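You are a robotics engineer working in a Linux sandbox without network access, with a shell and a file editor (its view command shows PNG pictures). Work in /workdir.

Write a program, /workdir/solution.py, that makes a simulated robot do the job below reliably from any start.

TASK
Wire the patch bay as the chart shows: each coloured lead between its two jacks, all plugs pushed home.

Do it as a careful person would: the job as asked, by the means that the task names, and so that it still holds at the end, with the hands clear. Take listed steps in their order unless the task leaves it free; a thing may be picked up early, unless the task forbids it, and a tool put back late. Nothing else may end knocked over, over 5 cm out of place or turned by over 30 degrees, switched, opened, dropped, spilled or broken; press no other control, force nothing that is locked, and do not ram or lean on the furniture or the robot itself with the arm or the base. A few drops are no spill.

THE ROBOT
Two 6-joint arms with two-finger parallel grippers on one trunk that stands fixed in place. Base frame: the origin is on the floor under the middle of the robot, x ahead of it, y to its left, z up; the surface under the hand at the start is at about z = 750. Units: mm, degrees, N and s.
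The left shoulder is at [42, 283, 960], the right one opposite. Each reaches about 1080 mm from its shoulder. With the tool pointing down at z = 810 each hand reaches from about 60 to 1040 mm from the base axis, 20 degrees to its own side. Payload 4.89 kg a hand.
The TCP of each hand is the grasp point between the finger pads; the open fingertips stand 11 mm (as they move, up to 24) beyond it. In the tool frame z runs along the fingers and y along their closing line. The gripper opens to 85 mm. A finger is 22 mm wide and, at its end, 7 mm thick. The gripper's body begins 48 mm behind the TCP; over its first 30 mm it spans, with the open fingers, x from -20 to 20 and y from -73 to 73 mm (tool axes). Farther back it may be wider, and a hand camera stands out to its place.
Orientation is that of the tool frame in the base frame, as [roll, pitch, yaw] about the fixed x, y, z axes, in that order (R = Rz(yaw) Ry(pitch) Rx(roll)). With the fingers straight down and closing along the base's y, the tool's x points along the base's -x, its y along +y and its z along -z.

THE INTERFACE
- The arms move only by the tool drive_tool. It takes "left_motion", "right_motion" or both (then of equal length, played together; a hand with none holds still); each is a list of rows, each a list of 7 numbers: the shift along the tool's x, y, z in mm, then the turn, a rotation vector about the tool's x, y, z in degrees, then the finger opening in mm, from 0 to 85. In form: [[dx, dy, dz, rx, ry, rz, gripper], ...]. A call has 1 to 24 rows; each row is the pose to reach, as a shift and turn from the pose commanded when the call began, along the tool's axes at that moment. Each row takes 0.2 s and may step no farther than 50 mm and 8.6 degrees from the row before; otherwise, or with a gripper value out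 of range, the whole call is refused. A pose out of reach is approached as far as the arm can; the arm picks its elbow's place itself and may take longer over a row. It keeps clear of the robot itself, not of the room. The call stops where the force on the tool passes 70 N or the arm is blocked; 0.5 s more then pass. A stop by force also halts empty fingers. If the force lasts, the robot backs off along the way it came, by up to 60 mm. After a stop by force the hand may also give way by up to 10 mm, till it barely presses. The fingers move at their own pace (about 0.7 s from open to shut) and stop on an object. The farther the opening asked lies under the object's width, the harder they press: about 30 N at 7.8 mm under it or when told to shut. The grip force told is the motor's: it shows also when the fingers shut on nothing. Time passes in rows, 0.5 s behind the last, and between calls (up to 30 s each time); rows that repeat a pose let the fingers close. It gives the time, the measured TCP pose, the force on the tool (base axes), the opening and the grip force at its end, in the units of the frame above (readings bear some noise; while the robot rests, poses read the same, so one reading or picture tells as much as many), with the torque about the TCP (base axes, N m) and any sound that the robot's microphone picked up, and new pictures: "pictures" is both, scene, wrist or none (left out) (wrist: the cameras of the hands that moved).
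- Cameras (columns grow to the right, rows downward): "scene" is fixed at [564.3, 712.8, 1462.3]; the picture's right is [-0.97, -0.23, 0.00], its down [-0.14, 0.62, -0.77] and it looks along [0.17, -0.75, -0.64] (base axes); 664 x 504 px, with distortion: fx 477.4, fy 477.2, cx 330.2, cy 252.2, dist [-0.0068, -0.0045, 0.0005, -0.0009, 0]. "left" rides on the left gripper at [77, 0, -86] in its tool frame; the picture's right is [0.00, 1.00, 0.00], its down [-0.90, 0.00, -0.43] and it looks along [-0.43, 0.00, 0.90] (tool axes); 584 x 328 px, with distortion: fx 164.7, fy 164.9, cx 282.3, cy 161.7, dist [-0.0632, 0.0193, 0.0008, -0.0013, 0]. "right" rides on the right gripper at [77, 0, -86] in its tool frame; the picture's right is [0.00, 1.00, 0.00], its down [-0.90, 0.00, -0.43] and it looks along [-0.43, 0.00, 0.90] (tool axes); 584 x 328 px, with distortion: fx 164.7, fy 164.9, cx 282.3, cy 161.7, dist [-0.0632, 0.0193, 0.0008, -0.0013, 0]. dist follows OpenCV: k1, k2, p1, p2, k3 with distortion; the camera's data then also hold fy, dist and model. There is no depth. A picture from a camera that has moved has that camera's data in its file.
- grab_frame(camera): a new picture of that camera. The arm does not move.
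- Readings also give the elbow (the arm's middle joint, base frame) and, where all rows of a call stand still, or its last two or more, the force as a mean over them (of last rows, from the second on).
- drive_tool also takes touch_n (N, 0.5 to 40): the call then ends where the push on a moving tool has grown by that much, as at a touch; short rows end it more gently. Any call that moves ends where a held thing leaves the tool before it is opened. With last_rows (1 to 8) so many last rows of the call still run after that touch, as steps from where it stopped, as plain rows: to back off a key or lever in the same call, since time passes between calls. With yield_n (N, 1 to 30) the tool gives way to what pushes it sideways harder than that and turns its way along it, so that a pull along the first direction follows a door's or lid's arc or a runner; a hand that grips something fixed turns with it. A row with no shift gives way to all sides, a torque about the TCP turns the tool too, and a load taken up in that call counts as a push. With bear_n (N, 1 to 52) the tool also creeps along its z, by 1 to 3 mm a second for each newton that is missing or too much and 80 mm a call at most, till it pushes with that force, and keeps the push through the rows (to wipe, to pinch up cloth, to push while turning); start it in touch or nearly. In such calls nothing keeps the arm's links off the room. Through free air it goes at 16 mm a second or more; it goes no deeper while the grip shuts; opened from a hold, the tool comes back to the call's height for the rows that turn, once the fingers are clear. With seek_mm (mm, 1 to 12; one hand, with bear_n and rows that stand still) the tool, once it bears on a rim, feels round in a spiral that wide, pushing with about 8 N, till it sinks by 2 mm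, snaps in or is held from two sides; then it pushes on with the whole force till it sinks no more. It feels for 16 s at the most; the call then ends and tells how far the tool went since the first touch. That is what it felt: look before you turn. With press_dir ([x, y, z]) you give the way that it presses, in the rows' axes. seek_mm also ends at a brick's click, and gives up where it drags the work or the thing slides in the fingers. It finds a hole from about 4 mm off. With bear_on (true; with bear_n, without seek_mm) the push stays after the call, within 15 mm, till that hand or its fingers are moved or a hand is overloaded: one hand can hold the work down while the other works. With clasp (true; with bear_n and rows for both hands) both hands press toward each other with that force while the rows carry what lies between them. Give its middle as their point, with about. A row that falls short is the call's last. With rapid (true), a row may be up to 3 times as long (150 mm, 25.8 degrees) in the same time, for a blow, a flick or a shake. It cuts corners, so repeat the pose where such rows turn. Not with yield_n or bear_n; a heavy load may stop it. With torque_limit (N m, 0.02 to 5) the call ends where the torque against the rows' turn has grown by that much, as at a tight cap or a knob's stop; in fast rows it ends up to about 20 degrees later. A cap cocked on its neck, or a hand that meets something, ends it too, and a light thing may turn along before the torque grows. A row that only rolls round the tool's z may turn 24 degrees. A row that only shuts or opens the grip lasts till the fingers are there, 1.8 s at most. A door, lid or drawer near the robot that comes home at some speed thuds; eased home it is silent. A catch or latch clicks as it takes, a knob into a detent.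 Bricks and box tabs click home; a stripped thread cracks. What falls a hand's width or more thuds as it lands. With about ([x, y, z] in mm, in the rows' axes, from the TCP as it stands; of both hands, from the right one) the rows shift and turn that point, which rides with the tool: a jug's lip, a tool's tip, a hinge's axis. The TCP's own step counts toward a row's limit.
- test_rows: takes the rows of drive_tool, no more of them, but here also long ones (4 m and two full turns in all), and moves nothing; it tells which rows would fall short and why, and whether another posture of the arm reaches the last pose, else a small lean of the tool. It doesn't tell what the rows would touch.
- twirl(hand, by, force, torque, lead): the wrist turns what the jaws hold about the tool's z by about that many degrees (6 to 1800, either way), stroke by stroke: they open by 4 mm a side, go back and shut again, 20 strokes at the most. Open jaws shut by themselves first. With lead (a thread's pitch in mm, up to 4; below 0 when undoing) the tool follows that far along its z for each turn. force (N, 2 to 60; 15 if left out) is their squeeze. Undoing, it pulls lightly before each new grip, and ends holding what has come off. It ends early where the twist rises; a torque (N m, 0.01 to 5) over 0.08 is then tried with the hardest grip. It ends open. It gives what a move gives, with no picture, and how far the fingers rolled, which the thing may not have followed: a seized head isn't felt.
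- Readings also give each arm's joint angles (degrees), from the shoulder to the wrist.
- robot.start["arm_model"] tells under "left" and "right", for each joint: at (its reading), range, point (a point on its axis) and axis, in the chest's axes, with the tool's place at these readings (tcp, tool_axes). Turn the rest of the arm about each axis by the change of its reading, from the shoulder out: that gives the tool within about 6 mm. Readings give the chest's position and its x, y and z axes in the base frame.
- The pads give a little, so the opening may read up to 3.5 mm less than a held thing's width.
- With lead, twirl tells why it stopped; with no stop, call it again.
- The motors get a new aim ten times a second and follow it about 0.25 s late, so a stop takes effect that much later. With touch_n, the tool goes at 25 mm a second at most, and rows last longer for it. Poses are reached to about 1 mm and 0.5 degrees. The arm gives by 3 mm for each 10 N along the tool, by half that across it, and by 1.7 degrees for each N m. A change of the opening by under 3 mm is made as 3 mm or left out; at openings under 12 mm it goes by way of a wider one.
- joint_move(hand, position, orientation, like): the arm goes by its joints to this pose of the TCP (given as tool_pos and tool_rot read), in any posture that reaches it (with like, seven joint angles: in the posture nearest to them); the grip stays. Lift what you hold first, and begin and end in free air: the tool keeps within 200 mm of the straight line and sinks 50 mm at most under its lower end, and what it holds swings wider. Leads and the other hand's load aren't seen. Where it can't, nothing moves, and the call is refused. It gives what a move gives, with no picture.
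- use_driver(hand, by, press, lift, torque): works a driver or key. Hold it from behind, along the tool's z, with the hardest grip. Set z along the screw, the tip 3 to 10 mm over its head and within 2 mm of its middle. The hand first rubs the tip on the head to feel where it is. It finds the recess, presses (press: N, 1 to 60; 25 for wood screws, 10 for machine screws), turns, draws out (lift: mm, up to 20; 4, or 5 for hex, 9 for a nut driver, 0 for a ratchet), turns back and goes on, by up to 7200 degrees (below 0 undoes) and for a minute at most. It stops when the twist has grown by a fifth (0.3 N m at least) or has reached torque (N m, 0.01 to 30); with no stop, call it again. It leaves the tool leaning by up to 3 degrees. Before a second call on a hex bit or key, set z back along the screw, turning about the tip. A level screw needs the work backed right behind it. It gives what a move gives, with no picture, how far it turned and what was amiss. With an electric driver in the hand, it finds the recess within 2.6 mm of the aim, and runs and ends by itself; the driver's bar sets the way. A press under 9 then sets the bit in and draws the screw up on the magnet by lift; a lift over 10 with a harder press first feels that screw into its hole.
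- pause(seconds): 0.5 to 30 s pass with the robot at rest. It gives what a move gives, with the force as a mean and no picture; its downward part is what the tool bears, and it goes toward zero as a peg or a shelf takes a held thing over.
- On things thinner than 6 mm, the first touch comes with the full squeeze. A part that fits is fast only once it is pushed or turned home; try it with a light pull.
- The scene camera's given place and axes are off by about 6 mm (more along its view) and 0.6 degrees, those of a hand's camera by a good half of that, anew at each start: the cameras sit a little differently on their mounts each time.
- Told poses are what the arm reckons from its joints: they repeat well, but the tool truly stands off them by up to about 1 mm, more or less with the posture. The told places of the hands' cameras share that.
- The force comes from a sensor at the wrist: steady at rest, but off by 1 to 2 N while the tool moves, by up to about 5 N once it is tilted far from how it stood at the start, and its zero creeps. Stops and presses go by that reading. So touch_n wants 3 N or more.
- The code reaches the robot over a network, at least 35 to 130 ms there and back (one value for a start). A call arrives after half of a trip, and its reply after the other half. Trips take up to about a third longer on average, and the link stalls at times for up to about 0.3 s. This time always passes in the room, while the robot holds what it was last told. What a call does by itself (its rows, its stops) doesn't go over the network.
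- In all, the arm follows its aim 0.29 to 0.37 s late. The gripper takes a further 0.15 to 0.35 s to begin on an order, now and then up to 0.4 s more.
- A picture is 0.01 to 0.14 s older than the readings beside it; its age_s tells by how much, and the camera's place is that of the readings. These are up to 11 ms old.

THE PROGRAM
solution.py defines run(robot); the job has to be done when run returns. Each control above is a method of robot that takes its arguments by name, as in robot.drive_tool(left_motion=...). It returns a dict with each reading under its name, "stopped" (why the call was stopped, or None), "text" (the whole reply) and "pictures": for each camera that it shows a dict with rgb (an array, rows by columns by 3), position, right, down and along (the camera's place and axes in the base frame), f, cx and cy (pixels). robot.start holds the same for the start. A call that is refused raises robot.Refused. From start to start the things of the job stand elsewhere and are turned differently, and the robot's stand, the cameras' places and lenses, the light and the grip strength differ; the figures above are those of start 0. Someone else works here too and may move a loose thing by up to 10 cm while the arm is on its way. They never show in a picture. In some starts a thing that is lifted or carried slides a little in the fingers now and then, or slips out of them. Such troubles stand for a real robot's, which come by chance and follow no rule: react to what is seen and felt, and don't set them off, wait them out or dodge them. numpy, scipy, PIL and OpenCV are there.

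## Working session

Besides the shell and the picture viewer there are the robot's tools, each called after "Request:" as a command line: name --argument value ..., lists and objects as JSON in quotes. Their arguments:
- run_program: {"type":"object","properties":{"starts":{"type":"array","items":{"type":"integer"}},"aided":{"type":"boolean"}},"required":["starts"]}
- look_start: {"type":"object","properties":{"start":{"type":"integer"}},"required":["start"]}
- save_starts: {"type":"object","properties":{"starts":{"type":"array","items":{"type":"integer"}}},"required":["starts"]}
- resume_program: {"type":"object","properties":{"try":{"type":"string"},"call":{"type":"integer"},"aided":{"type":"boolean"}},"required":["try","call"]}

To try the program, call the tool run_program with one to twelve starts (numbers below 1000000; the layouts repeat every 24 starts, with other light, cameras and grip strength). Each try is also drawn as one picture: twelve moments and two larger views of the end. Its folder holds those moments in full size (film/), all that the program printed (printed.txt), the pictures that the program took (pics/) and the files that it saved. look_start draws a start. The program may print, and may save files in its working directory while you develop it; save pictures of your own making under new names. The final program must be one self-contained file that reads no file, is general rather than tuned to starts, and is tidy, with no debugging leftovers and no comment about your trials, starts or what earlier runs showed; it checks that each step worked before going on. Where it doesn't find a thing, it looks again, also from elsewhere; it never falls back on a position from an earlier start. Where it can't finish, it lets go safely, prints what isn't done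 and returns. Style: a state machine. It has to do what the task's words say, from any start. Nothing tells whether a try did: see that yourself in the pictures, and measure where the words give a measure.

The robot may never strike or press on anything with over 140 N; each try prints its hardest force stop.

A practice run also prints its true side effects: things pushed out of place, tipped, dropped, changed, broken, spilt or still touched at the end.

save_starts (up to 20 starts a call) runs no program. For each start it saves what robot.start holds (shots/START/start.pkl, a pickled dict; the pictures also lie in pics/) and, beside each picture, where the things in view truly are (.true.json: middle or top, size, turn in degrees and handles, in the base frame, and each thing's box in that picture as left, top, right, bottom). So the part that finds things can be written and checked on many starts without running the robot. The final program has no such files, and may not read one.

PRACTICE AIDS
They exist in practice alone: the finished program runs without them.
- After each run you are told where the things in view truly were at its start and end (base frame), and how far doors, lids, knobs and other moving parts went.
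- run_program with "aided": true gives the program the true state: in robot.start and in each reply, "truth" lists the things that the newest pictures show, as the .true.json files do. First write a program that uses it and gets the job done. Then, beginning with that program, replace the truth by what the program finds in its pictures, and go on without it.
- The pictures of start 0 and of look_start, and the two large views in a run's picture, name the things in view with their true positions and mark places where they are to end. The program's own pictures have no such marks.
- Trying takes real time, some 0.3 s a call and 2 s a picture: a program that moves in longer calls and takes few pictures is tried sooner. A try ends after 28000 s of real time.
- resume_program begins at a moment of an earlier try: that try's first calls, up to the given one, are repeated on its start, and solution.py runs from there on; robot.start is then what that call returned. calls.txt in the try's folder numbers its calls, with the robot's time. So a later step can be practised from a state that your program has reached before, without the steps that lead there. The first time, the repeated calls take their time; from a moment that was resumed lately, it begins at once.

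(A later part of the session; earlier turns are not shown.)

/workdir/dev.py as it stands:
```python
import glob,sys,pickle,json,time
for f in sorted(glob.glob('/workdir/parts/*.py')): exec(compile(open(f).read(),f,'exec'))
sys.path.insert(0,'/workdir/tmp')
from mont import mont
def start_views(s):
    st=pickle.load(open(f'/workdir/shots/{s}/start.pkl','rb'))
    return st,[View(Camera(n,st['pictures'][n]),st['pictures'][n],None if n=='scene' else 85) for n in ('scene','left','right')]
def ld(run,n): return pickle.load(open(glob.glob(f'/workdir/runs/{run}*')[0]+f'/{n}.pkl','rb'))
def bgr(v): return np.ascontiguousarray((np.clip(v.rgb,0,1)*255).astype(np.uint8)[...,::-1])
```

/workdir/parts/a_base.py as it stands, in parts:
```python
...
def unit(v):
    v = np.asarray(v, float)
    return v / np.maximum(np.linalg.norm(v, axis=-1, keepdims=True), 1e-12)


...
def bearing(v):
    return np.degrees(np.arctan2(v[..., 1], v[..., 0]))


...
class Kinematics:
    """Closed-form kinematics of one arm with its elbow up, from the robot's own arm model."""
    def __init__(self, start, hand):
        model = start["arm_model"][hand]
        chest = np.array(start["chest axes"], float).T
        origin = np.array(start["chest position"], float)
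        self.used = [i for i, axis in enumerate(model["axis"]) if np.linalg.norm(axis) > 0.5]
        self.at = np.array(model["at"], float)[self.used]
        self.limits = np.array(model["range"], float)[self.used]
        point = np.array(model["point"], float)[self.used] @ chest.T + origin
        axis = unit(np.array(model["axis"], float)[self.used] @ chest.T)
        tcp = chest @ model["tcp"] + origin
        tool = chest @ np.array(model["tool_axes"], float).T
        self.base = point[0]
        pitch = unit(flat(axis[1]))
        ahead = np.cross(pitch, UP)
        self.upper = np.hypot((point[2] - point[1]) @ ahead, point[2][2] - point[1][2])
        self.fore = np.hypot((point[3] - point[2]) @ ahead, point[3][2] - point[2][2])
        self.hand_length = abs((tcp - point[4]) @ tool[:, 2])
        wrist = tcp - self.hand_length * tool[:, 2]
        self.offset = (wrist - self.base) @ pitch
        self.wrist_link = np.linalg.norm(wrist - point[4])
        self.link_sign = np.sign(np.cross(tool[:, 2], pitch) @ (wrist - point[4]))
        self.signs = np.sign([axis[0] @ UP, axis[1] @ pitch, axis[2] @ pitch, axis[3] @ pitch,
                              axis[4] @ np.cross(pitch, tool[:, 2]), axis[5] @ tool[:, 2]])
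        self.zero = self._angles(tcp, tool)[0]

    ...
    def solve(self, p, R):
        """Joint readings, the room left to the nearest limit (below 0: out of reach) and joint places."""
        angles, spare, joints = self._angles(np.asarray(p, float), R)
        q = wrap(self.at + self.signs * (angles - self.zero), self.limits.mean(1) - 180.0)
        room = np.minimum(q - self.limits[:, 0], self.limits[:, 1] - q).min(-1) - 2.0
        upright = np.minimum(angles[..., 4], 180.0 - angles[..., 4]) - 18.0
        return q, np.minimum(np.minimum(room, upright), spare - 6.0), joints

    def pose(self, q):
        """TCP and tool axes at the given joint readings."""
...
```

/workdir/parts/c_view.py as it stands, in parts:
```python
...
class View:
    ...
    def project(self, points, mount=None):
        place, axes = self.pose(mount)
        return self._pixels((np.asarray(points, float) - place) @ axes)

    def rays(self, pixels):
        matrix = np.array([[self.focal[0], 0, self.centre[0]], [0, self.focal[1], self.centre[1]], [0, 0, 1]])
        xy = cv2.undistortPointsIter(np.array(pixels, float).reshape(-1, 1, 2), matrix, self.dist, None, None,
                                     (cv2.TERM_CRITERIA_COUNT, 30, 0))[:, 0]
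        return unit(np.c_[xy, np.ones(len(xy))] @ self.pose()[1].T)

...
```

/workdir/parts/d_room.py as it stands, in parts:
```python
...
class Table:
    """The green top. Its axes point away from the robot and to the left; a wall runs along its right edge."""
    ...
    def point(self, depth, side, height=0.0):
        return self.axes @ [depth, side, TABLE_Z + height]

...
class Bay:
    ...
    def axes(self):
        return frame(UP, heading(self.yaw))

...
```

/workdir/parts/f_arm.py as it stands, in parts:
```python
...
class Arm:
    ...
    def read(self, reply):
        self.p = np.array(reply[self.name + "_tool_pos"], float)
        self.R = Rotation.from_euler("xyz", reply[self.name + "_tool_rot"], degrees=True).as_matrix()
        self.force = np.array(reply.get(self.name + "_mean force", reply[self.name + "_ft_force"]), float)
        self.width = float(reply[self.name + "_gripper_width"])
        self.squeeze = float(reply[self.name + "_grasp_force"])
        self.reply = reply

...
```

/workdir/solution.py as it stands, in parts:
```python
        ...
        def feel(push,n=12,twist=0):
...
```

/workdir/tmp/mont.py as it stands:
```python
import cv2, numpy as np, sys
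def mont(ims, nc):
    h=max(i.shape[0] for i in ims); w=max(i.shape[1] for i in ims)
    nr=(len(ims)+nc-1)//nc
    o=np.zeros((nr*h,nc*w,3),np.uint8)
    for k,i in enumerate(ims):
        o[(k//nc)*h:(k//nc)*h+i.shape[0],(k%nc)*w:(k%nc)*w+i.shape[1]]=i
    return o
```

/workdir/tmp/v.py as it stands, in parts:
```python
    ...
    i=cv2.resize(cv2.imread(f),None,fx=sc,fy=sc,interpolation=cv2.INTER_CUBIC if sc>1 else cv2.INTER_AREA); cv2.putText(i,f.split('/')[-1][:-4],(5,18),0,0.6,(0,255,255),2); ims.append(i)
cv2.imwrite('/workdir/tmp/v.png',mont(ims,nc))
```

```bash
cd /workdir && awk '/TEST/{t++} t==1||t==8' runs/009_start14/log.txt | cut -c1-100; echo; awk '/TEST/{t++} t==6||t==8' runs/009_start19/log.txt | cut -c1-100
```

```text
TEST (0, 0, 0, 0) [21.1  0.  58.5] 35.4
    touch [-0.1  0.5 -3.5] rot [ 0.1  0.  -0.2] F [ 0.8  0.7 -0.7] 
    s6 [-0.   0.5 -5.2] rot [ 0.1  0.  -0.2] F [0.8 0.2 0. ] 
    s6 [-0.   0.3 -7.3] rot [ 0.   0.  -0.1] F [ 0.5 -0.3 -0.1] 
    s6 [-0.   0.5 -8.8] rot [ 0.   0.1 -0.1] F [ 0.6 -0.3  0.1] 
    s6 [  0.1   0.6 -10. ] rot [ 0.3  0.1 -0.2] F [0.6 2.2 2.1] 
    s7 [ -0.1   0.4 -10.6] rot [ 0.2  0.2 -0.2] F [0.1 0.6 3.4] 
    s7 [ -0.    0.5 -11.1] rot [ 0.1  0.2 -0.2] F [0.  0.1 4.8] 
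    s7 [  0.1   0.5 -11.5] rot [ 0.1  0.2 -0.2] F [-0.1 -0.2  5. ] 
    s7 [ -0.1   0.8 -11.9] rot [ 0.1  0.3 -0.2] F [-0.3 -0.6  6.3] 
    s7 [ -0.1   0.8 -11.9] rot [ 0.1  0.3 -0.2] F [-0.3 -0.3  6.3] 
    turn [-0.2  0.6 -4.8] rot [ 0.2  1.6 -0.2] F [-0.5  0.1 -0.2] 
    s7 [-0.1  0.5 -7.3] rot [ 0.2  1.5 -0.1] F [-0.1  0.   0. ] 
    s7 [ 0.   0.5 -9.4] rot [ 0.2  1.5 -0.1] F [ 0.3 -0.   1.1] 
    s7 [ -0.    0.5 -10.2] rot [ 0.2  1.6 -0.1] F [-0.  -0.5  3. ] 
    s7 [ -0.1   0.5 -10.7] rot [ 0.2  1.7 -0.1] F [-0.  -0.8  3.9] 
    s7 [ -0.1   0.6 -11. ] rot [ 0.2  1.7 -0.1] F [-0.1 -0.9  4.5] 
    s7 [ -0.1   0.5 -11.7] rot [ 0.2  1.8 -0.1] F [-0.1 -1.2  5.7] 
    s7 [ -0.1   0.4 -11.9] rot [ 0.2  2.1 -0.2] F [0.3 1.7 6.1] 
    turn [ 0.3 -0.2 -5.6] rot [-0.1 -1.8 -0.2] F [ 0.5  1.7 -0.9] 
    s7 [ 0.3 -0.3 -7.4] rot [-0.2 -1.8 -0.1] F [ 0.7  0.4 -0.5] 
    s7 [ 0.2 -0.2 -9.1] rot [-0.2 -1.7 -0.1] F [ 0.5 -0.   1.1] 
    s7 [ 0.4 -0.1 -9.6] rot [-0.2 -1.7 -0.1] F [ 0.6 -0.4  3.2] 
    s7 [  0.5  -0.1 -10.8] rot [-0.2 -1.6 -0.1] F [ 0.6 -0.2  4.2] 
    s7 [  0.7  -0.  -11.3] rot [-0.2 -1.6 -0.1] F [ 0.2 -0.7  5.3] 
    s7 [  0.7  -0.  -11.3] rot [-0.2 -1.6 -0.1] F [ 0.1 -0.6  5.3] 
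    turn [ 0.4  0.2 -5.5] rot [ 1.6  0.1 -0.2] F [-0.8  0.3  0.1] 
    s7 [ 0.2  0.2 -7.7] rot [ 1.6 -0.  -0.2] F [0.  0.1 0.1] 
    s7 [ 0.3  0.1 -9. ] rot [ 1.6  0.1 -0.2] F [-0.2 -0.1  2.4] 
    s7 [ 0.3  0.1 -9.4] rot [ 1.6  0.2 -0.2] F [-0.2 -0.3  4.3] 
    s7 [ 0.4  0.1 -9.6] rot [ 1.6  0.2 -0.2] F [-0.4 -0.8  4.6] 
    s7 [  0.1   0.4 -10.3] rot [ 1.6  0.3 -0.2] F [-0.1 -0.8  6. ] 
    s7 [  0.2   0.4 -10.4] rot [ 1.9  0.3 -0.3] F [0.1 1.5 6.8] 
    turn [ 0.5 -0.  -5.3] rot [-1.7 -0.  -0.2] F [ 0.6  0.2 -0.2] 
    s7 [ 0.2 -0.1 -7.5] rot [-1.7 -0.  -0.2] F [ 0.4 -0.1 -0.2] 
    s7 [ 0.4  0.1 -9.2] rot [-1.6 -0.  -0.3] F [-0.   0.8  0.3] 
    s7 [  0.3   0.1 -10.3] rot [-1.6  0.1 -0.3] F [ 0.  -0.1  2.6] 
    s7 [  0.3  -0.  -10.8] rot [-1.6  0.2 -0.3] F [ 0.2 -0.4  4.5] 
    s7 [  0.3  -0.  -11.1] rot [-1.7  0.2 -0.2] F [-0.  -0.5  4.8] 
    s7 [  0.3   0.1 -11.7] rot [-1.7  0.2 -0.2] F [ 0.2 -0.9  6. ] 
    s7 [  0.3   0.1 -11.8] rot [-1.7  0.2 -0.2] F [ 0.2 -0.7  6. ] 
    s28 [  0.4  -0.  -16.1] rot [-1.6  0.1 -0.3] F [-0.2  0.2  2.9] 
    s28 [  0.4   0.2 -17.2] rot [-1.6  0.2 -0.2] F [-0.2 -1.4  7. ] 
    s28 [  0.1   0.2 -18.6] rot [-1.4  0.4 -0.3] F [ 0.   0.2 10. ] 
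    s28 [  0.2   0.3 -19.5] rot [-1.5  0.5 -0.3] F [-0.4 -0.5 14.1] 
    s28 [  0.2  -0.1 -24.4] rot [-1.5  0.4 -0.3] F [ 0.1  0.3 11. ] 
    s28 [  0.4   0.  -27.1] rot [-1.5  0.4 -0.3] F [ 0.1  1.3 10.6] 
    s28 [  0.4  -0.1 -29.7] rot [-1.7  0.4 -0.2] F [-0.6 -2.4 12. ] ['heard: snap']
   =>  True plug [ 0.6  1.4 16. ] 1 t 59.2
TEST (0, 0, 8, 0) [21.2  0.  58.2] 35.6
    touch [-0.3 -0.1 -7.2] rot [-0.1  7.8  0. ] F [0.2 0.9 1.3] 
    s6 [-0.4 -0.  -7.1] rot [-0.1  7.9  0. ] F [0.2 0.7 3.3] 
    s6 [-0.4  0.1 -7.2] rot [ 0.  8. -0.] F [-0.2  0.3  5.6] 
    s7 [-0.4  0.1 -7.2] rot [-0.   8.1  0.1] F [-0.2 -0.2  7.7] 
    turn [-0.4  0.1 -5. ] rot [ 0.  11.3 -0. ] F [ 0.2  1.1 -0. ] 
    s7 [-0.2  0.  -5.9] rot [ 0.  11.4 -0. ] F [0.1 0.7 3.3] 
    s7 [-0.2 -0.1 -6. ] rot [-0.1 11.5  0. ] F [0.3 0.  5.6] 
    turn [ 0.3  0.3 -5. ] rot [-0.2  4.5  0.1] F [ 0.3  0.2 -0.3] 
    s7 [ 0.1  0.4 -6.9] rot [-0.2  4.6  0.1] F [ 1.1 -0.  -0. ] 
    s7 [ 0.3 -0.  -9. ] rot [-0.2  4.6  0.1] F [0.4 0.  1. ] 
    s7 [ 0.3  0.1 -9.1] rot [-0.1  4.7  0. ] F [ 0.  -0.9  5.2] 
    s7 [ 0.3  0.1 -9.1] rot [-0.1  4.7  0. ] F [ 0.4 -1.1  5.1] 
    s7 [ 0.2  0.2 -9.1] rot [-0.1  4.8  0. ] F [ 0.6 -1.4  7.5] 
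    turn [ 0.4  0.2 -5. ] rot [-0.2  0.9 -0. ] F [ 1.1  1.  -0.3] 
    s7 [ 0.2 -0.  -6.9] rot [-0.2  0.9 -0. ] F [0.6 0.4 0.8] 
    s7 [ 0.5  0.2 -8.8] rot [-0.1  1.1 -0.1] F [-1.2  1.   1. ] 
    s7 [  0.7   0.2 -10.4] rot [-0.2  1.  -0. ] F [0.6 0.3 2.8] 
    s7 [  0.5   0.1 -11.1] rot [-0.2  1.1 -0. ] F [0.4 0.1 4. ] 
    s7 [  0.5   0.1 -11.5] rot [-0.2  1.1 -0. ] F [0.3 0.2 4.7] 
    s7 [  0.5   0.  -11.5] rot [-0.2  1.2 -0. ] F [ 0.4 -0.1  5.4] 
    turn [ 0.9  0.5 -5. ] rot [-0.1 -1.2  0. ] F [0.7 0.1 0.3] 
    s7 [ 0.9  0.5 -7. ] rot [-0.  -1.1 -0. ] F [0.7 0.2 0.4] 
    s7 [ 0.9  0.4 -9.1] rot [-0.  -1.1 -0. ] F [0.8 0.2 0.5] 
    s7 [  0.7   0.5 -10.4] rot [-0. -1. -0.] F [-0.  -0.2  3. ] 
    s7 [  0.8   0.4 -11. ] rot [-0. -1. -0.] F [-0.1 -0.3  4.3] 
    s7 [  0.8   0.3 -11.3] rot [ 0.  -1.   0.1] F [-0.  -0.3  4.9] 
    s7 [  0.8   0.3 -11.4] rot [ 0.  -0.9  0.1] F [-0.  -0.5  5.3] 
    turn [ 0.8  0.6 -4.7] rot [1.9 0.7 0.1] F [ 0.3 -0.5  0.5] 
    s7 [ 0.9  0.7 -6.9] rot [ 1.9  0.7 -0. ] F [ 0.5 -0.4 -0. ] 
    s7 [ 0.8  0.5 -9. ] rot [ 1.9  0.7 -0. ] F [ 0.2 -0.1  0.5] 
    s7 [ 0.7  0.5 -9.3] rot [1.9 0.8 0. ] F [-0.1 -1.   4.1] 
    s7 [ 0.9  0.7 -9.8] rot [1.9 0.9 0. ] F [ 0.  -0.9  5.4] 
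    s7 [ 0.9  0.7 -9.9] rot [ 2.2  0.9 -0. ] F [0.2 1.6 6.1] 
    turn [ 1.2 -0.1 -5.7] rot [-2.1  0.8 -0.1] F [-0.  -0.   0.4] 
    s7 [ 1.2 -0.1 -7.6] rot [-2.1  0.8 -0. ] F [ 0.2 -0.1  0.6] 
    s7 [ 0.9  0.1 -9.1] rot [-2.   0.9 -0.1] F [0.4 0.9 1.9] 
    s7 [ 0.9  0.2 -9.8] rot [-2.   0.9 -0.1] F [0.2 0.  3.8] 
    s7 [  0.9   0.2 -10. ] rot [-2.   0.9 -0.1] F [-0.1 -0.4  4.6] 
    s7 [  1.1   0.3 -10.3] rot [-2.   1.  -0.1] F [-0.2 -0.4  6.2] 
    s7 [  1.1   0.3 -10.3] rot [-2.   1.  -0.1] F [-0.2 -0.3  6.2] 
    turn [ 1.2  0.3 -4.7] rot [-0.1  2.8 -0.1] F [0.  0.6 0.4] 
    s7 [ 1.1  0.4 -7.2] rot [-0.1  2.8 -0.1] F [0.1 1.  0.8] 
    s7 [ 1.   0.5 -9.2] rot [-0.1  2.8 -0.1] F [-0.   0.9  1.2] 
    s7 [ 1.   0.5 -9.2] rot [-0.1  2.9 -0.1] F [ 0.2 -0.2  5.1] 
    s7 [ 1.   0.5 -9.2] rot [-0.1  2.9 -0.1] F [ 0.1 -0.   5.2] 
    s7 [ 0.9  0.6 -9.2] rot [-0.1  3.1 -0.1] F [ 0.  -0.6  7.4] 
    s28 [  0.4   0.6 -10.7] rot [-0.1  3.2 -0.1] F [-0.3 -1.1 11. ] 
    s28 [  0.3   0.6 -10.9] rot [ 0.2  3.5 -0.1] F [-1.4  0.1 15. ] 
    s28 [  0.1   0.8 -11.9] rot [ 0.3  3.5 -0.2] F [-1.2  0.  19.6] 
    s28 [ -1.    0.8 -18.2] rot [ 0.2  3.3 -0.1] F [-2.6  0.8 10.7] 
    s28 [ -1.2   0.9 -18.9] rot [ 0.   3.4 -0. ] F [-2.2 -1.6 16.1] 
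    s28 [ -1.5   1.  -20.2] rot [ 0.2  3.6 -0. ] F [-2.9 -0.5 19.4] 
    s28 [ -1.1   0.8 -27.1] rot [ 0.2  3.3 -0.1] F [-1.4  1.2 11. ] 
    s28 [ -1.1   0.9 -30.6] rot [ 0.2  3.2 -0.1] F [-0.5  2.  10. ] ['heard: snap']
   =>  True plug [ 0.5  0.4 17. ] 1 t 71.3

TEST (0, 0, 4, 0) [21.9  0.  60.4] 35.1
    touch [-0.2  0.4 -0.3] rot [-0.1  4.   0. ] F [ 0.2 -0.1  0.5] 
    s6 [-0.3  0.4 -0.3] rot [-0.   4.2  0.1] F [-0.3 -1.   4.8] 
    touch [ 3.5 -0.2 -0.2] rot [-0.   4.   0.1] F [-0.4  0.3  0.4] 
    s6 [ 3.4 -0.2 -0.1] rot [-0.   4.2  0.1] F [-0.3 -0.2  4.9] 
    touch [-3.6  0.1 -0.1] rot [-0.   4.   0.1] F [ 0.5 -0.2  0.7] 
    s6 [-3.7  0.1 -0. ] rot [-0.   4.2  0.1] F [ 0.  -0.8  4.6] 
    touch [ 0.4  3.7 -0.1] rot [-0.   4.   0.1] F [0.1 0.4 0.8] 
    s6 [ 0.4  3.8 -0. ] rot [-0.   4.2  0.1] F [-0.3 -0.7  4.4] 
    s6 [ 0.4  3.8 -0.1] rot [-0.   4.2  0.1] F [-0.1 -0.8  4.5] 
    touch [-0.2 -2.7 -2. ] rot [ 0.   4.1 -0.4] F [-0.5 -0.3  0.8] 
    s6 [-0.6 -2.6 -2.4] rot [ 0.   4.2 -0.4] F [-1.2  0.1  2.3] 
    s6 [-0.8 -2.5 -4.7] rot [ 0.1  4.1 -0.5] F [-1.3  0.9 -0.2] 
    s6 [-0.9 -2.4 -5.8] rot [ 0.   3.9 -0.4] F [-1.5  0.2  0.7] 
    s6 [-1.2 -2.4 -8.5] rot [ 0.   3.8 -0.4] F [-1.1 -0.1 -0.1] 
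    s12 [-1.3 -2.4 -8.9] rot [ 0.   3.9 -0.4] F [-1.1 -0.7  4.2] 
    s12 [-1.  -2.4 -9.2] rot [ 0.2  4.  -0.4] F [-1.2  0.2  8.8] 
    s12 [-1.2 -2.4 -9.2] rot [ 0.1  4.2 -0.4] F [-1.4 -2.  10.9] 
    turn [-1.  -2.7 -6.3] rot [ 0.   7.2 -0.5] F [0.2 0.6 0. ] 
    s12 [-1.  -2.7 -6.5] rot [-0.   7.4 -0.5] F [ 0.1 -0.6  3.4] 
    s12 [-1.1 -2.7 -6.6] rot [-0.   7.7 -0.4] F [-0.1 -2.1  9.7] 
    turn [-0.4 -2.9 -7.1] rot [ 0.2  0.4 -0.1] F [0.1 0.3 0.4] 
    s12 [-0.4 -2.7 -9.3] rot [ 0.2  0.4 -0.2] F [-0.2  0.1  1.7] 
    s12 [ -0.5  -2.6 -10.5] rot [ 0.2  0.5 -0.1] F [-0.6 -0.4  4.6] 
    s12 [ -0.4  -2.5 -11.1] rot [ 0.4  0.6 -0.2] F [-0.1  1.2  6.9] 
    s12 [ -0.5  -2.3 -12. ] rot [ 0.2  0.6 -0.1] F [-0.1 -1.1  9.2] 
    s12 [ -0.7  -2.5 -14.2] rot [ 0.4  0.6 -0.2] F [-0.9  2.7  5.3] 
    s12 [ -0.7  -2.4 -17.2] rot [ 0.2  0.5 -0.1] F [-1.1 -0.3  4.1] 
    s12 [ -0.8  -2.4 -17.2] rot [ 0.2  0.5 -0.1] F [-0.7 -0.9  8.3] 
    s12 [ -0.8  -2.4 -17.2] rot [ 0.2  0.6 -0.1] F [-1.  -1.9 10.3] 
    s28 [ -0.9  -2.3 -17.5] rot [ 0.4  0.7 -0.2] F [-0.8 -0.1 15.2] 
    s28 [ -1.5  -2.2 -19.8] rot [ 0.4  0.9 -0.1] F [-0.3 -0.9 18.7] 
    s28 [ -1.7  -2.2 -26.9] rot [ 0.5  0.8 -0.2] F [-0.9  1.7  9. ] 
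    s28 [ -1.9  -2.3 -30. ] rot [ 0.5  0.7 -0.2] F [-0.4  2.4  9.3] ['heard: snap']
   =>  True plug [-1.1 -2.8 16. ] 1 t 48.7
TEST (0, 0, 8, 0) [21.6  0.  60.3] 35.3
    touch [-0.5 -0.8 -0.1] rot [-0.3  7.9 -0.3] F [-0.1  0.1  1.1] 
    s6 [-0.6 -0.7 -0. ] rot [-0.3  8.2 -0.3] F [-0.4 -0.7  5.1] 
    touch [3.3 0.3 0.3] rot [0.2 7.8 0.2] F [-0.  -0.1  1.6] 
    s6 [3.2 0.2 0.3] rot [0.2 8.  0.3] F [-0.5  0.   3.4] 
    s6 [3.2 0.3 0.3] rot [0.3 8.1 0.2] F [-0.8 -0.5  5.6] 
    touch [-3.5  0.1  0.1] rot [-0.1  8.3 -0.3] F [0.  0.6 1. ] 
    s6 [-3.5  0.   0. ] rot [-0.1  8.4 -0.3] F [ 0.3 -0.1  3.5] 
    s6 [-3.5  0.1  0.1] rot [-0.1  8.5 -0.3] F [ 0.2 -0.2  5.4] 
    touch [-0.2  2.6  0.1] rot [-0.2  7.8  0.3] F [-0.1  0.3  1.4] 
    s6 [-0.1  2.6  0. ] rot [-0.2  7.9  0.3] F [-0.2  0.1  3. ] 
    s6 [-0.1  2.6 -0. ] rot [-0.2  8.   0.3] F [-0.4 -0.4  5.6] 
    touch [-0.6 -3.1 -1.4] rot [ 0.   8.2 -0.1] F [0.1 0.5 1. ] 
    s6 [-0.6 -3.1 -1.4] rot [ 0.1  8.5 -0.2] F [-2.2  0.6  3.2] 
    s6 [-0.7 -3.1 -1.5] rot [ 0.1  8.5 -0.2] F [-0.9 -0.3  6.1] 
    s12 [-0.7 -3.5 -4.9] rot [-0.2  8.3 -0.1] F [-1.3 -2.1  1.3] 
    s12 [-0.6 -3.4 -5.8] rot [-0.1  8.4 -0.1] F [-0.5 -1.7  5.4] 
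    s12 [-0.6 -3.3 -5.8] rot [ 0.   8.6 -0.1] F [-0.7 -2.3  9. ] 
    turn [-1.  -3.5 -5.9] rot [ 0.2 11.5 -0.1] F [-1.2 -0.   1.3] 
    s12 [-1.1 -3.5 -5.9] rot [ 0.2 11.7 -0. ] F [-0.5 -1.8  7.2] 
    s12 [-1.1 -3.5 -5.9] rot [ 0.2 11.9 -0. ] F [-0.6 -2.6 11.5] 
    s12 [-1.1 -3.5 -5.8] rot [ 0.2 12.  -0. ] F [-0.8 -2.6 11.9] 
    s12 [-1.1 -3.5 -5.9] rot [ 0.5 12.  -0.1] F [-0.8  0.2 11.8] 
    turn [-0.4 -3.8 -5.3] rot [ 0.2  4.4 -0.2] F [1.6 2.3 1. ] 
    s12 [-0.7 -3.8 -6.8] rot [ 0.1  4.7 -0.1] F [-0.3 -0.2  4.8] 
    s12 [-0.7 -3.8 -6.9] rot [ 0.2  4.8 -0.1] F [-0.1  0.8  8.8] 
    s12 [-0.7 -3.7 -7.1] rot [-0.1  4.8 -0.1] F [ 0.6 -2.2 11.5] 
    turn [ 0.1 -3.9 -6.3] rot [0.1 0.8 0. ] F [-0.1  0.5  0.6] 
    s12 [-0.1 -3.8 -9.3] rot [ 0.2  0.8 -0. ] F [-0.6  0.2  0.9] 
    s12 [-0.1 -3.7 -9.2] rot [ 0.2  1.  -0. ] F [-0.2 -1.2  6.8] 
    s12 [-0.2 -3.7 -9.6] rot [ 0.4  1.1 -0.1] F [-0.3 -0.1  8.5] 
    s12 [-0.2 -3.8 -9.6] rot [ 0.2  1.2 -0. ] F [-0.8 -1.3 10.5] 
    turn [ 0.  -4.2 -5.9] rot [ 0.2 -1.9 -0.1] F [0.8 1.6 0.9] 
    s12 [ 0.1 -3.8 -8.2] rot [ 0.2 -2.1 -0.1] F [2.3 0.4 2.5] 
    s12 [ 0.2 -3.7 -9.8] rot [ 0.2 -1.8 -0. ] F [ 1.  -0.6  6.4] 
    s12 [  0.1  -3.9 -10.9] rot [ 0.1 -2.   0. ] F [-0.2 -0.5  7.9] 
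    s12 [ -0.1  -3.8 -13. ] rot [ 0.1 -2.1  0. ] F [ 0.6 -0.7  4.2] 
    s12 [ -0.2  -3.5 -15.6] rot [ 0.1 -2.2  0. ] F [ 0.1 -0.7  5.2] 
    s12 [ -0.4  -3.4 -16.2] rot [ 0.3 -2.2 -0. ] F [0.4 1.4 8.3] 
    s12 [ -0.4  -3.4 -16.2] rot [ 0.3 -2.1  0. ] F [-2.3 -1.   9.5] 
    s28 [ -0.4  -3.4 -16.7] rot [ 0.3 -2.1 -0. ] F [-0.  -0.1 14.9] 
    s28 [ -0.4  -3.2 -17.4] rot [ 0.4 -1.9 -0. ] F [-0.3 -1.3 19.7] 
    s28 [ -0.7  -3.6 -18.6] rot [ 0.4 -1.9 -0. ] F [-0.6 -1.3 22.3] 
    s28 [ -0.7  -3.3 -19.1] rot [ 0.5 -1.8 -0.1] F [-0.9 -1.9 24. ] 
    s28 [ -1.1  -3.4 -26.7] rot [ 0.5 -1.9 -0.1] F [-1.9  1.7 11.1] 
    s28 [ -1.   -3.1 -28.9] rot [ 0.4 -1.9 -0.1] F [-0.3  0.8 12.6] ['heard: snap']
   =>  True plug [-1.4 -3.7 16. ] 1 t 64.0
```

View /workdir/runs/009_start2/film.png

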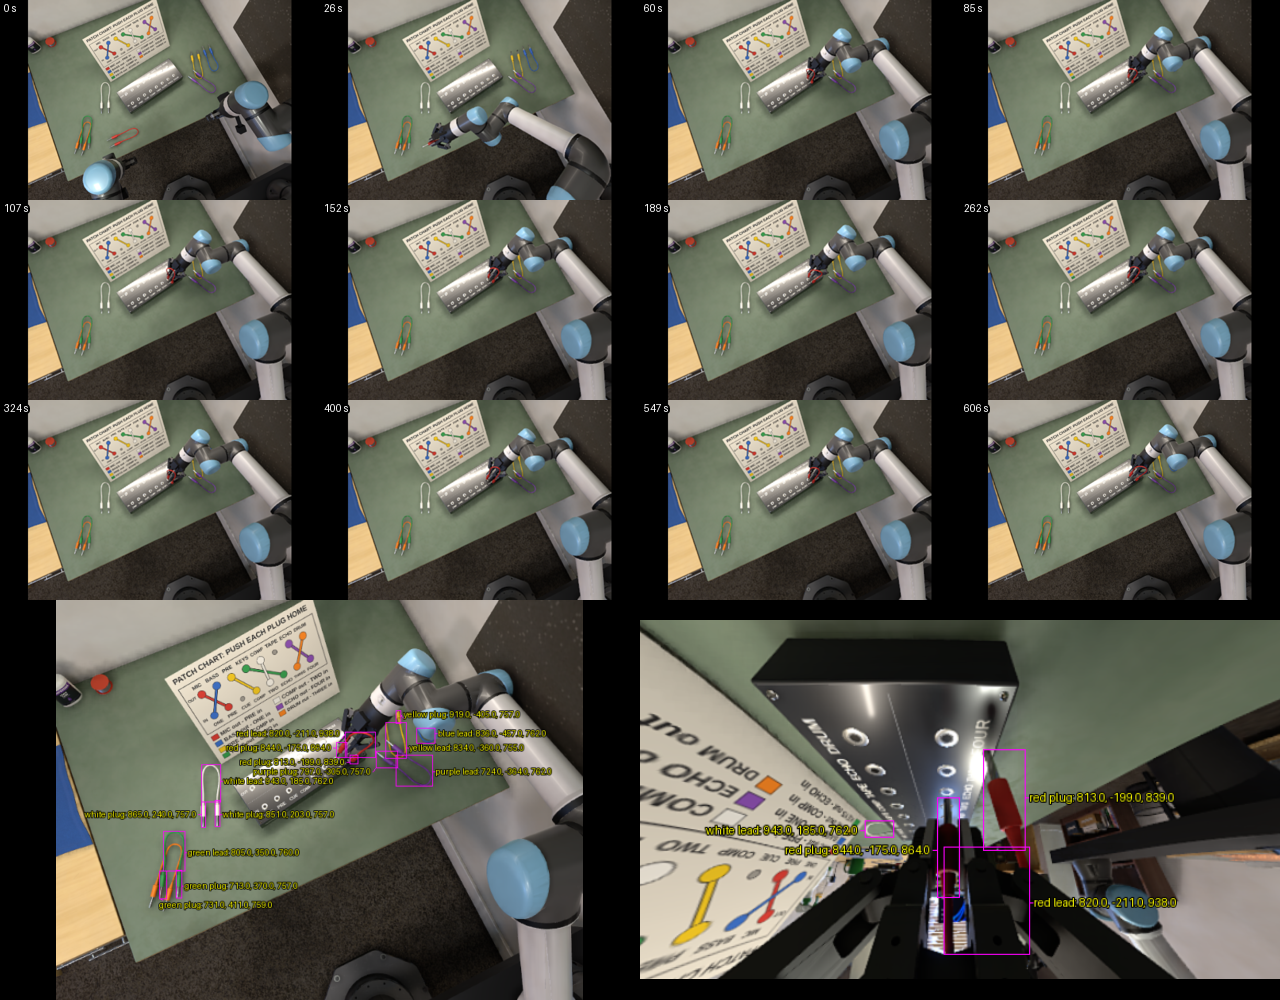

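```bash
cd /workdir
cat > tmp/t1.py <<'E'
from dev import *
ims=[]
for s in (0,1,2,3,5,18):
    st,vs=start_views(s); T=Table(vs)
    im=bgr(vs[0]); im=(255*(im/255)**.6).astype(np.uint8)
    print(s,round(T.front),round(T.right),round(T.back),round(T.left),bearing(T.axes[:,0]).round(1))
    for off,c in ((10,(0,0,255)),(70,(0,255,0))):
        for z in (0,250,500):
            pts=np.array([T.point(T.front+d,T.right+off,z) for d in np.arange(-300,900,10.)]); 
            for k,uv in enumerate(vs[0].project(pts)): cv2.circle(im,tuple(int(x) for x in uv),2 if k%10==0 else 0,c,-1)
    cv2.putText(im,str(s),(5,18),0,.6,(0,255,255),2); ims.append(im)
cv2.imwrite('tmp/v.png',mont(ims,3))
E
PYTHONPATH=. python3 tmp/t1.py
```

```text
Traceback (most recent call last):
  File "/workdir/tmp/t1.py", line 1, in <module>
    from dev import *
  File "/workdir/dev.py", line 2, in <module>
    for f in sorted(glob.glob('/workdir/parts/*.py')): exec(compile(open(f).read(),f,'exec'))
                                                       ~~~~^^^^^^^^^^^^^^^^^^^^^^^^^^^^^^^^^^
  File "/workdir/parts/a_base.py", line 4, in <module>
    import cv2
ModuleNotFoundError: No module named 'cv2'
```

View /workdir/tmp/v.png

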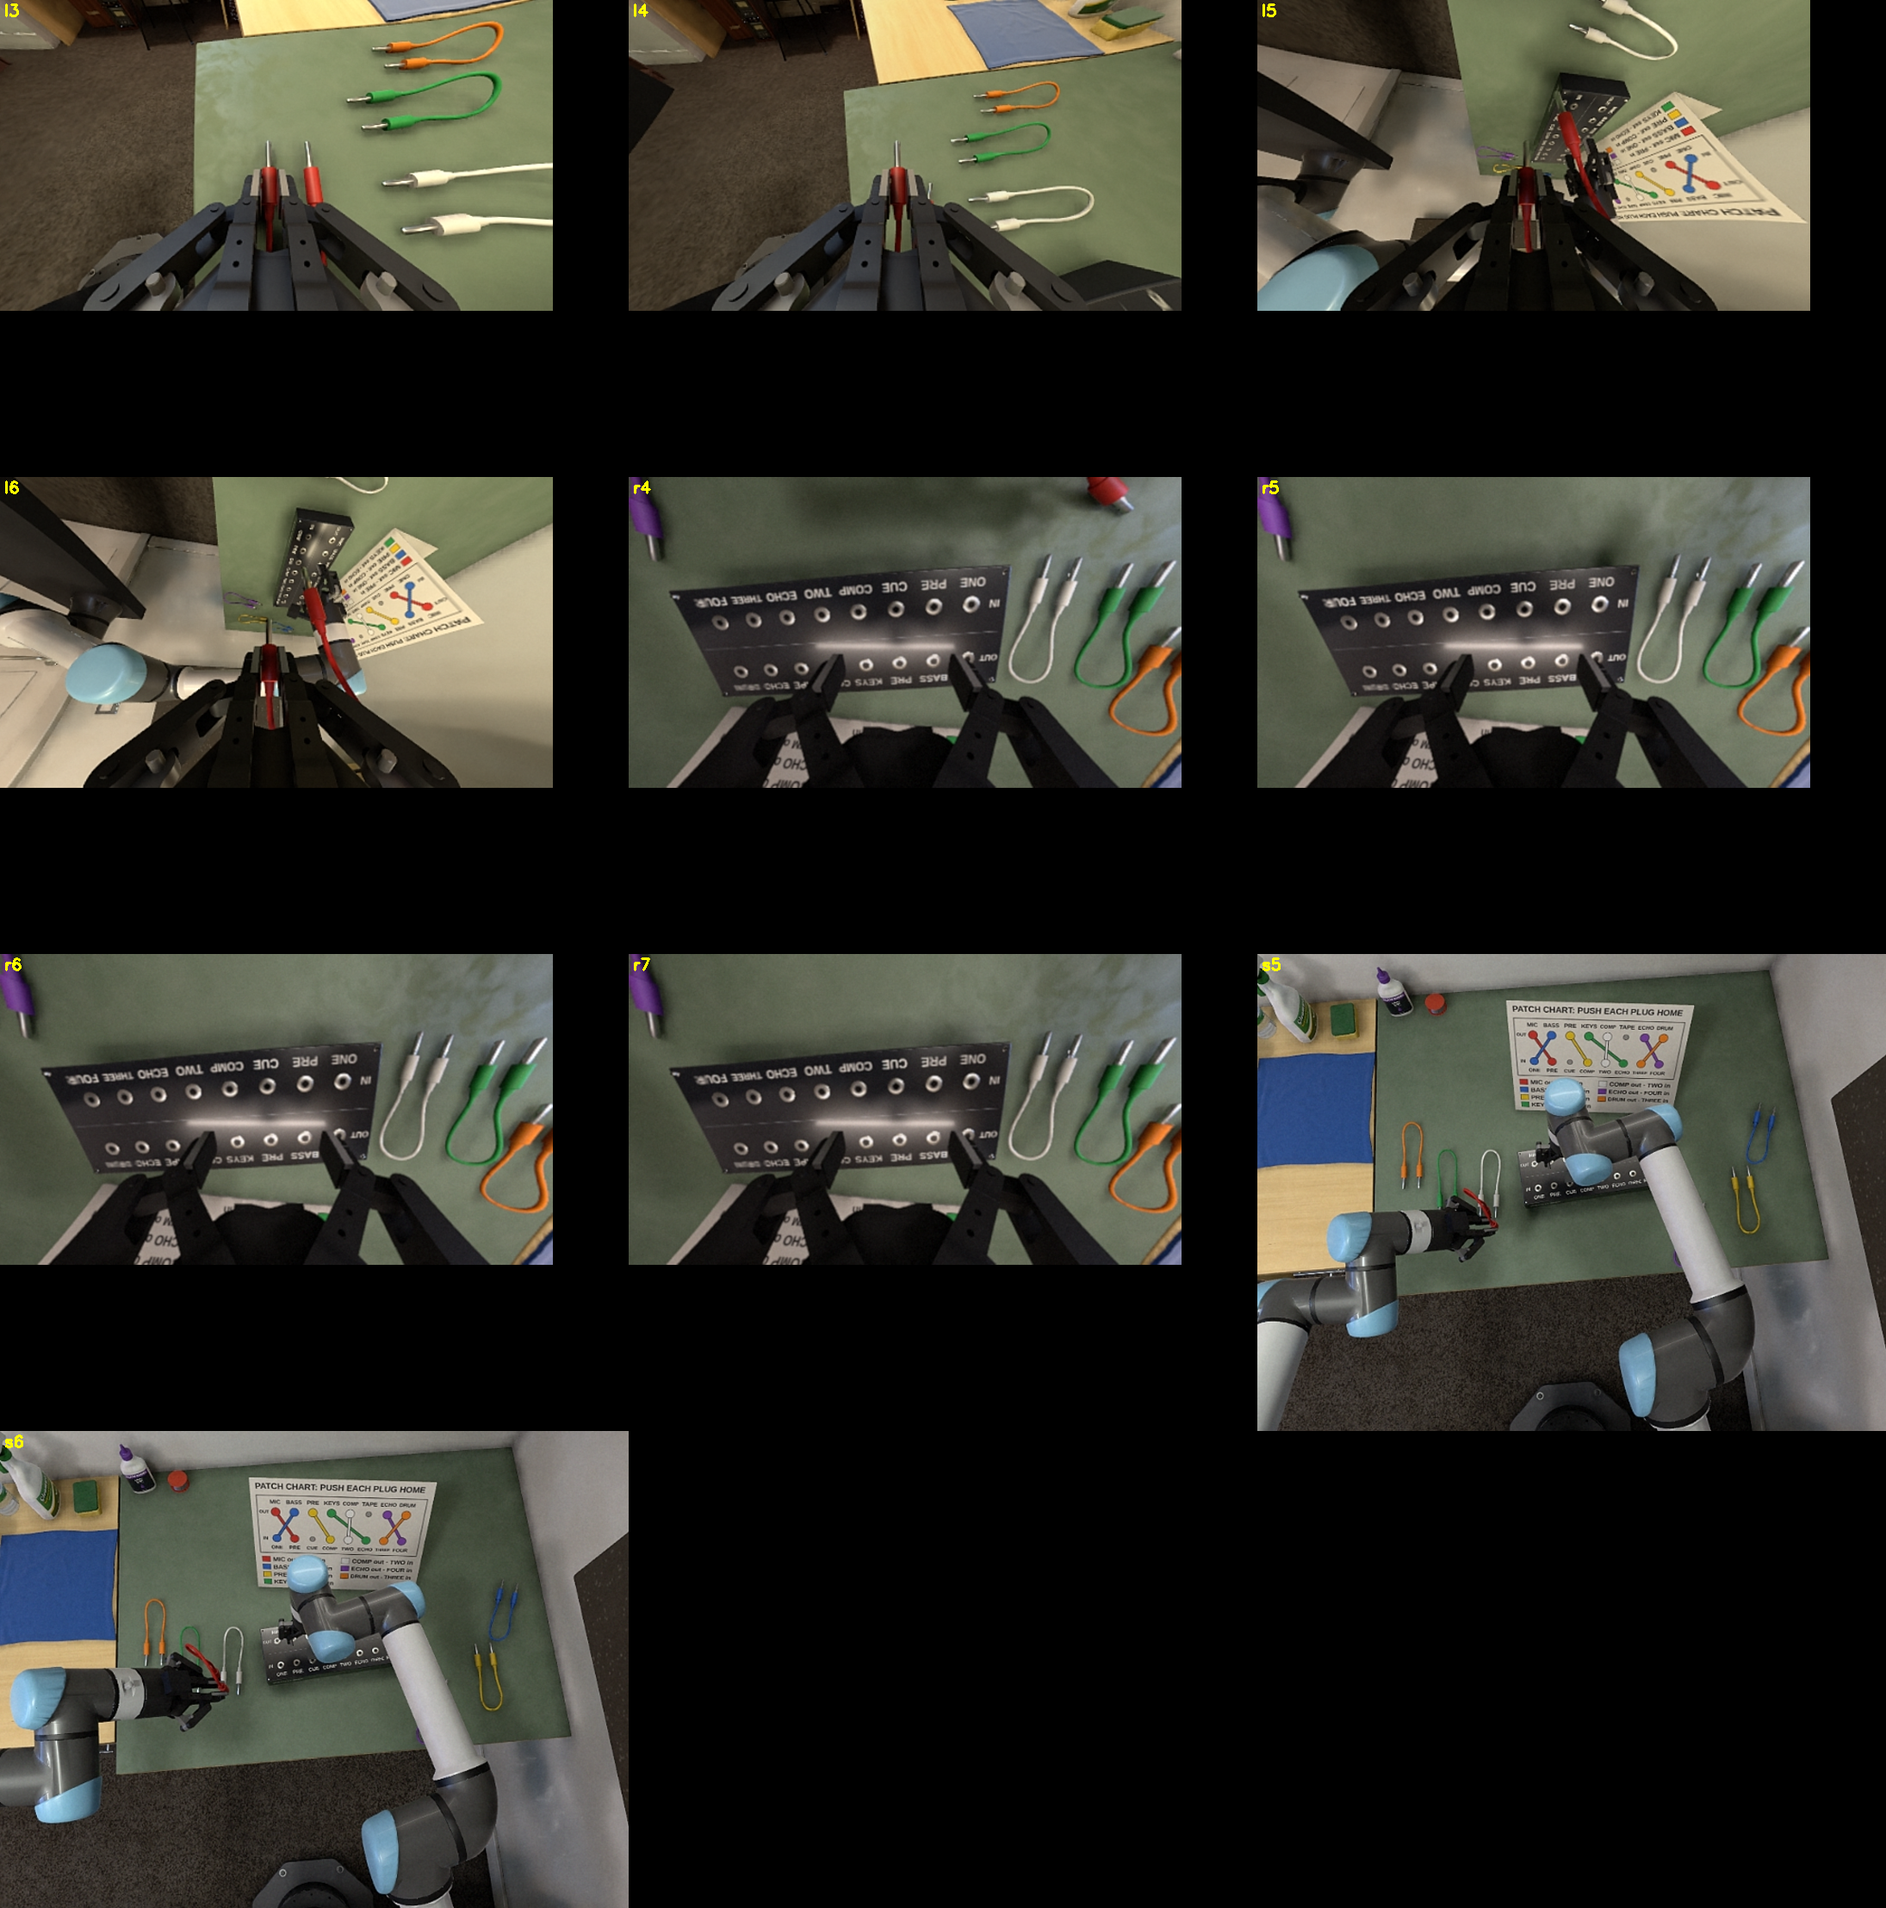

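```bash
cd /workdir && printf '#!/bin/bash\ncd /workdir; PYTHONPATH=$PYTHONPATH:/workdir exec python3 "$@"\n' > py && chmod +x py && ./py tmp/t1.py
```

```text
0 567 -698 1400 444 0.3
1 600 -668 1423 469 1.2
2 567 -608 1417 548 0.3
3 568 -611 1420 538 45.2
5 619 -633 1472 508 -0.5
18 571 -697 1394 437 -0.1
```

View /workdir/tmp/v.png

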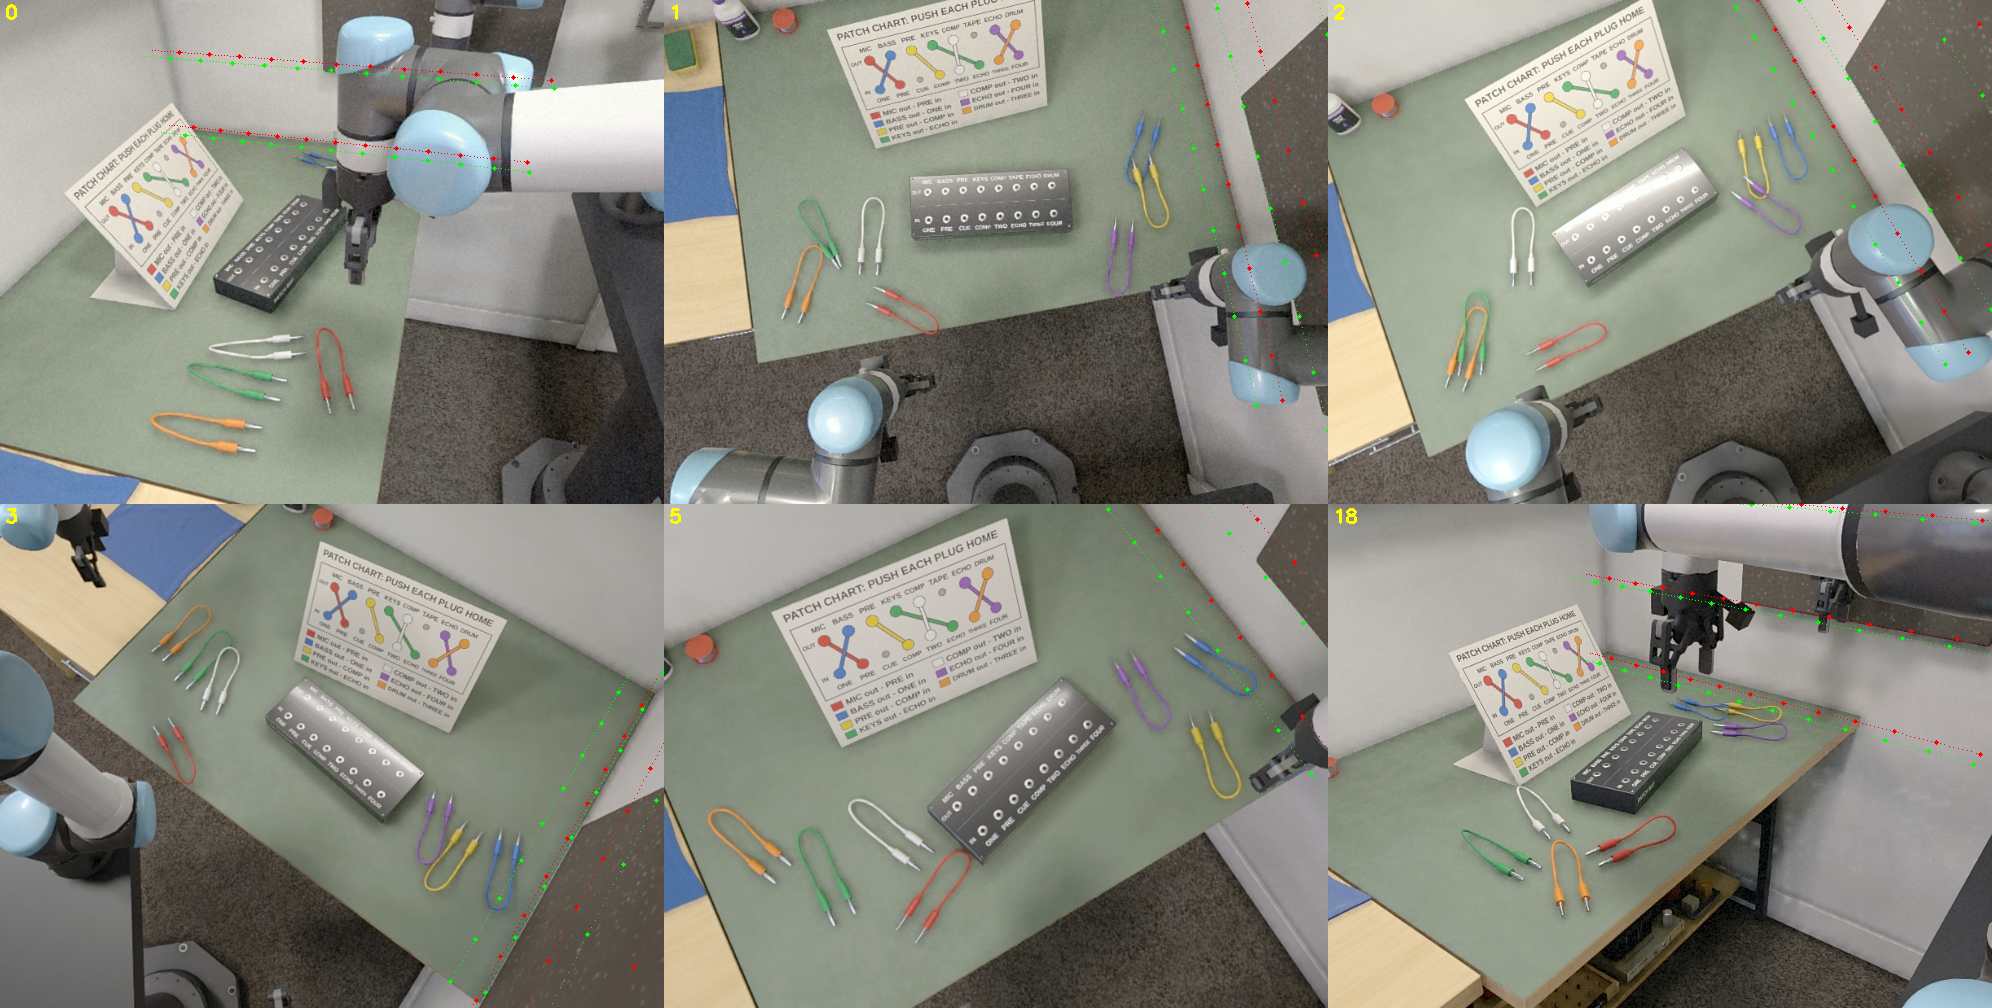

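```bash
cd /workdir && cat > tmp/t1.py <<'E'
from dev import *
A=np.zeros((3,3));b=np.zeros(3);rs=[]
for s,px in {1:(577,97),2:(517,70),5:(592,56),18:(414,102),0:(322,71)}.items():
    st,vs=start_views(s); T=Table(vs); o=vs[0].pose()[0]@T.axes-[T.front,T.right,750]; d=vs[0].rays([px])[0]@T.axes
    M=np.eye(3)-np.outer(d,d); A+=M;b+=M@o; rs.append((M,o))
x=np.linalg.solve(A,b); print(x.round(),[round(np.linalg.norm(M@(x-o))) for M,o in rs])
ims=[]
for s in (0,2,4,3,18,12):
    st,vs=start_views(s); V=vs[0]
    im=bgr(V); im=(255*(im/255)**.6).astype(np.uint8)
    for h in ('left','right'):
        K=Kinematics(st,h); p=np.array(st[h+'_tool_pos']); R=Rotation.from_euler('xyz',st[h+'_tool_rot'],degrees=True).as_matrix()
        q,_,(e,k1,k2,w)=K.solve(p,R); side=unit(k2-k1)
        def cap(a,b,r,c):
            for t in np.linspace(0,1,max(2,int(np.linalg.norm(a-b)/60)+1)):
                P=a+(b-a)*t; uv=V.project(P); dd=(P-V.pose()[0])@V.pose()[1][:,2]
                if dd>50: cv2.circle(im,tuple(int(x) for x in uv),int(r*V.focal[0]/dd),c,1)
        cap(e,k1,45,(0,255,0)); cap(k1-side*30,k2,48,(0,0,255)); cap(k2+unit(k2-w)*30,w,48,(255,0,255)); cap(w+R[:,2]*-30,p-R[:,2]*150,45,(0,255,255))
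        cap(e,e+side*170,62,(255,128,0)); cap(e+side*138,K.base+side*138,58,(255,255,0))
    if s==0: print(K.upper,K.fore,K.offset,K.wrist_link,K.hand_length,K.base, st['arm_model']['right']['point'])
    cv2.putText(im,str(s),(5,18),0,.6,(0,255,255),2); ims.append(im)
cv2.imwrite('tmp/v.png',mont(ims,3))
E
./py tmp/t1.py
```

```text
[324.  66. 250.] [6, 3, 11, 11, 7]
424.9889204805384 391.94017039303174 133.96872252333478 99.98240490146803 242.1091899999999 [  60.  -420.2  960. ] [[60.0, -420.0, 0.0], [70.7, -282.4, 0.0], [70.7, -282.4, 0.0], [69.2, -413.7, 424.9], [448.9, -443.2, 332.3], [458.8, -316.6, 332.3], [558.5, -324.4, 232.3]]
```

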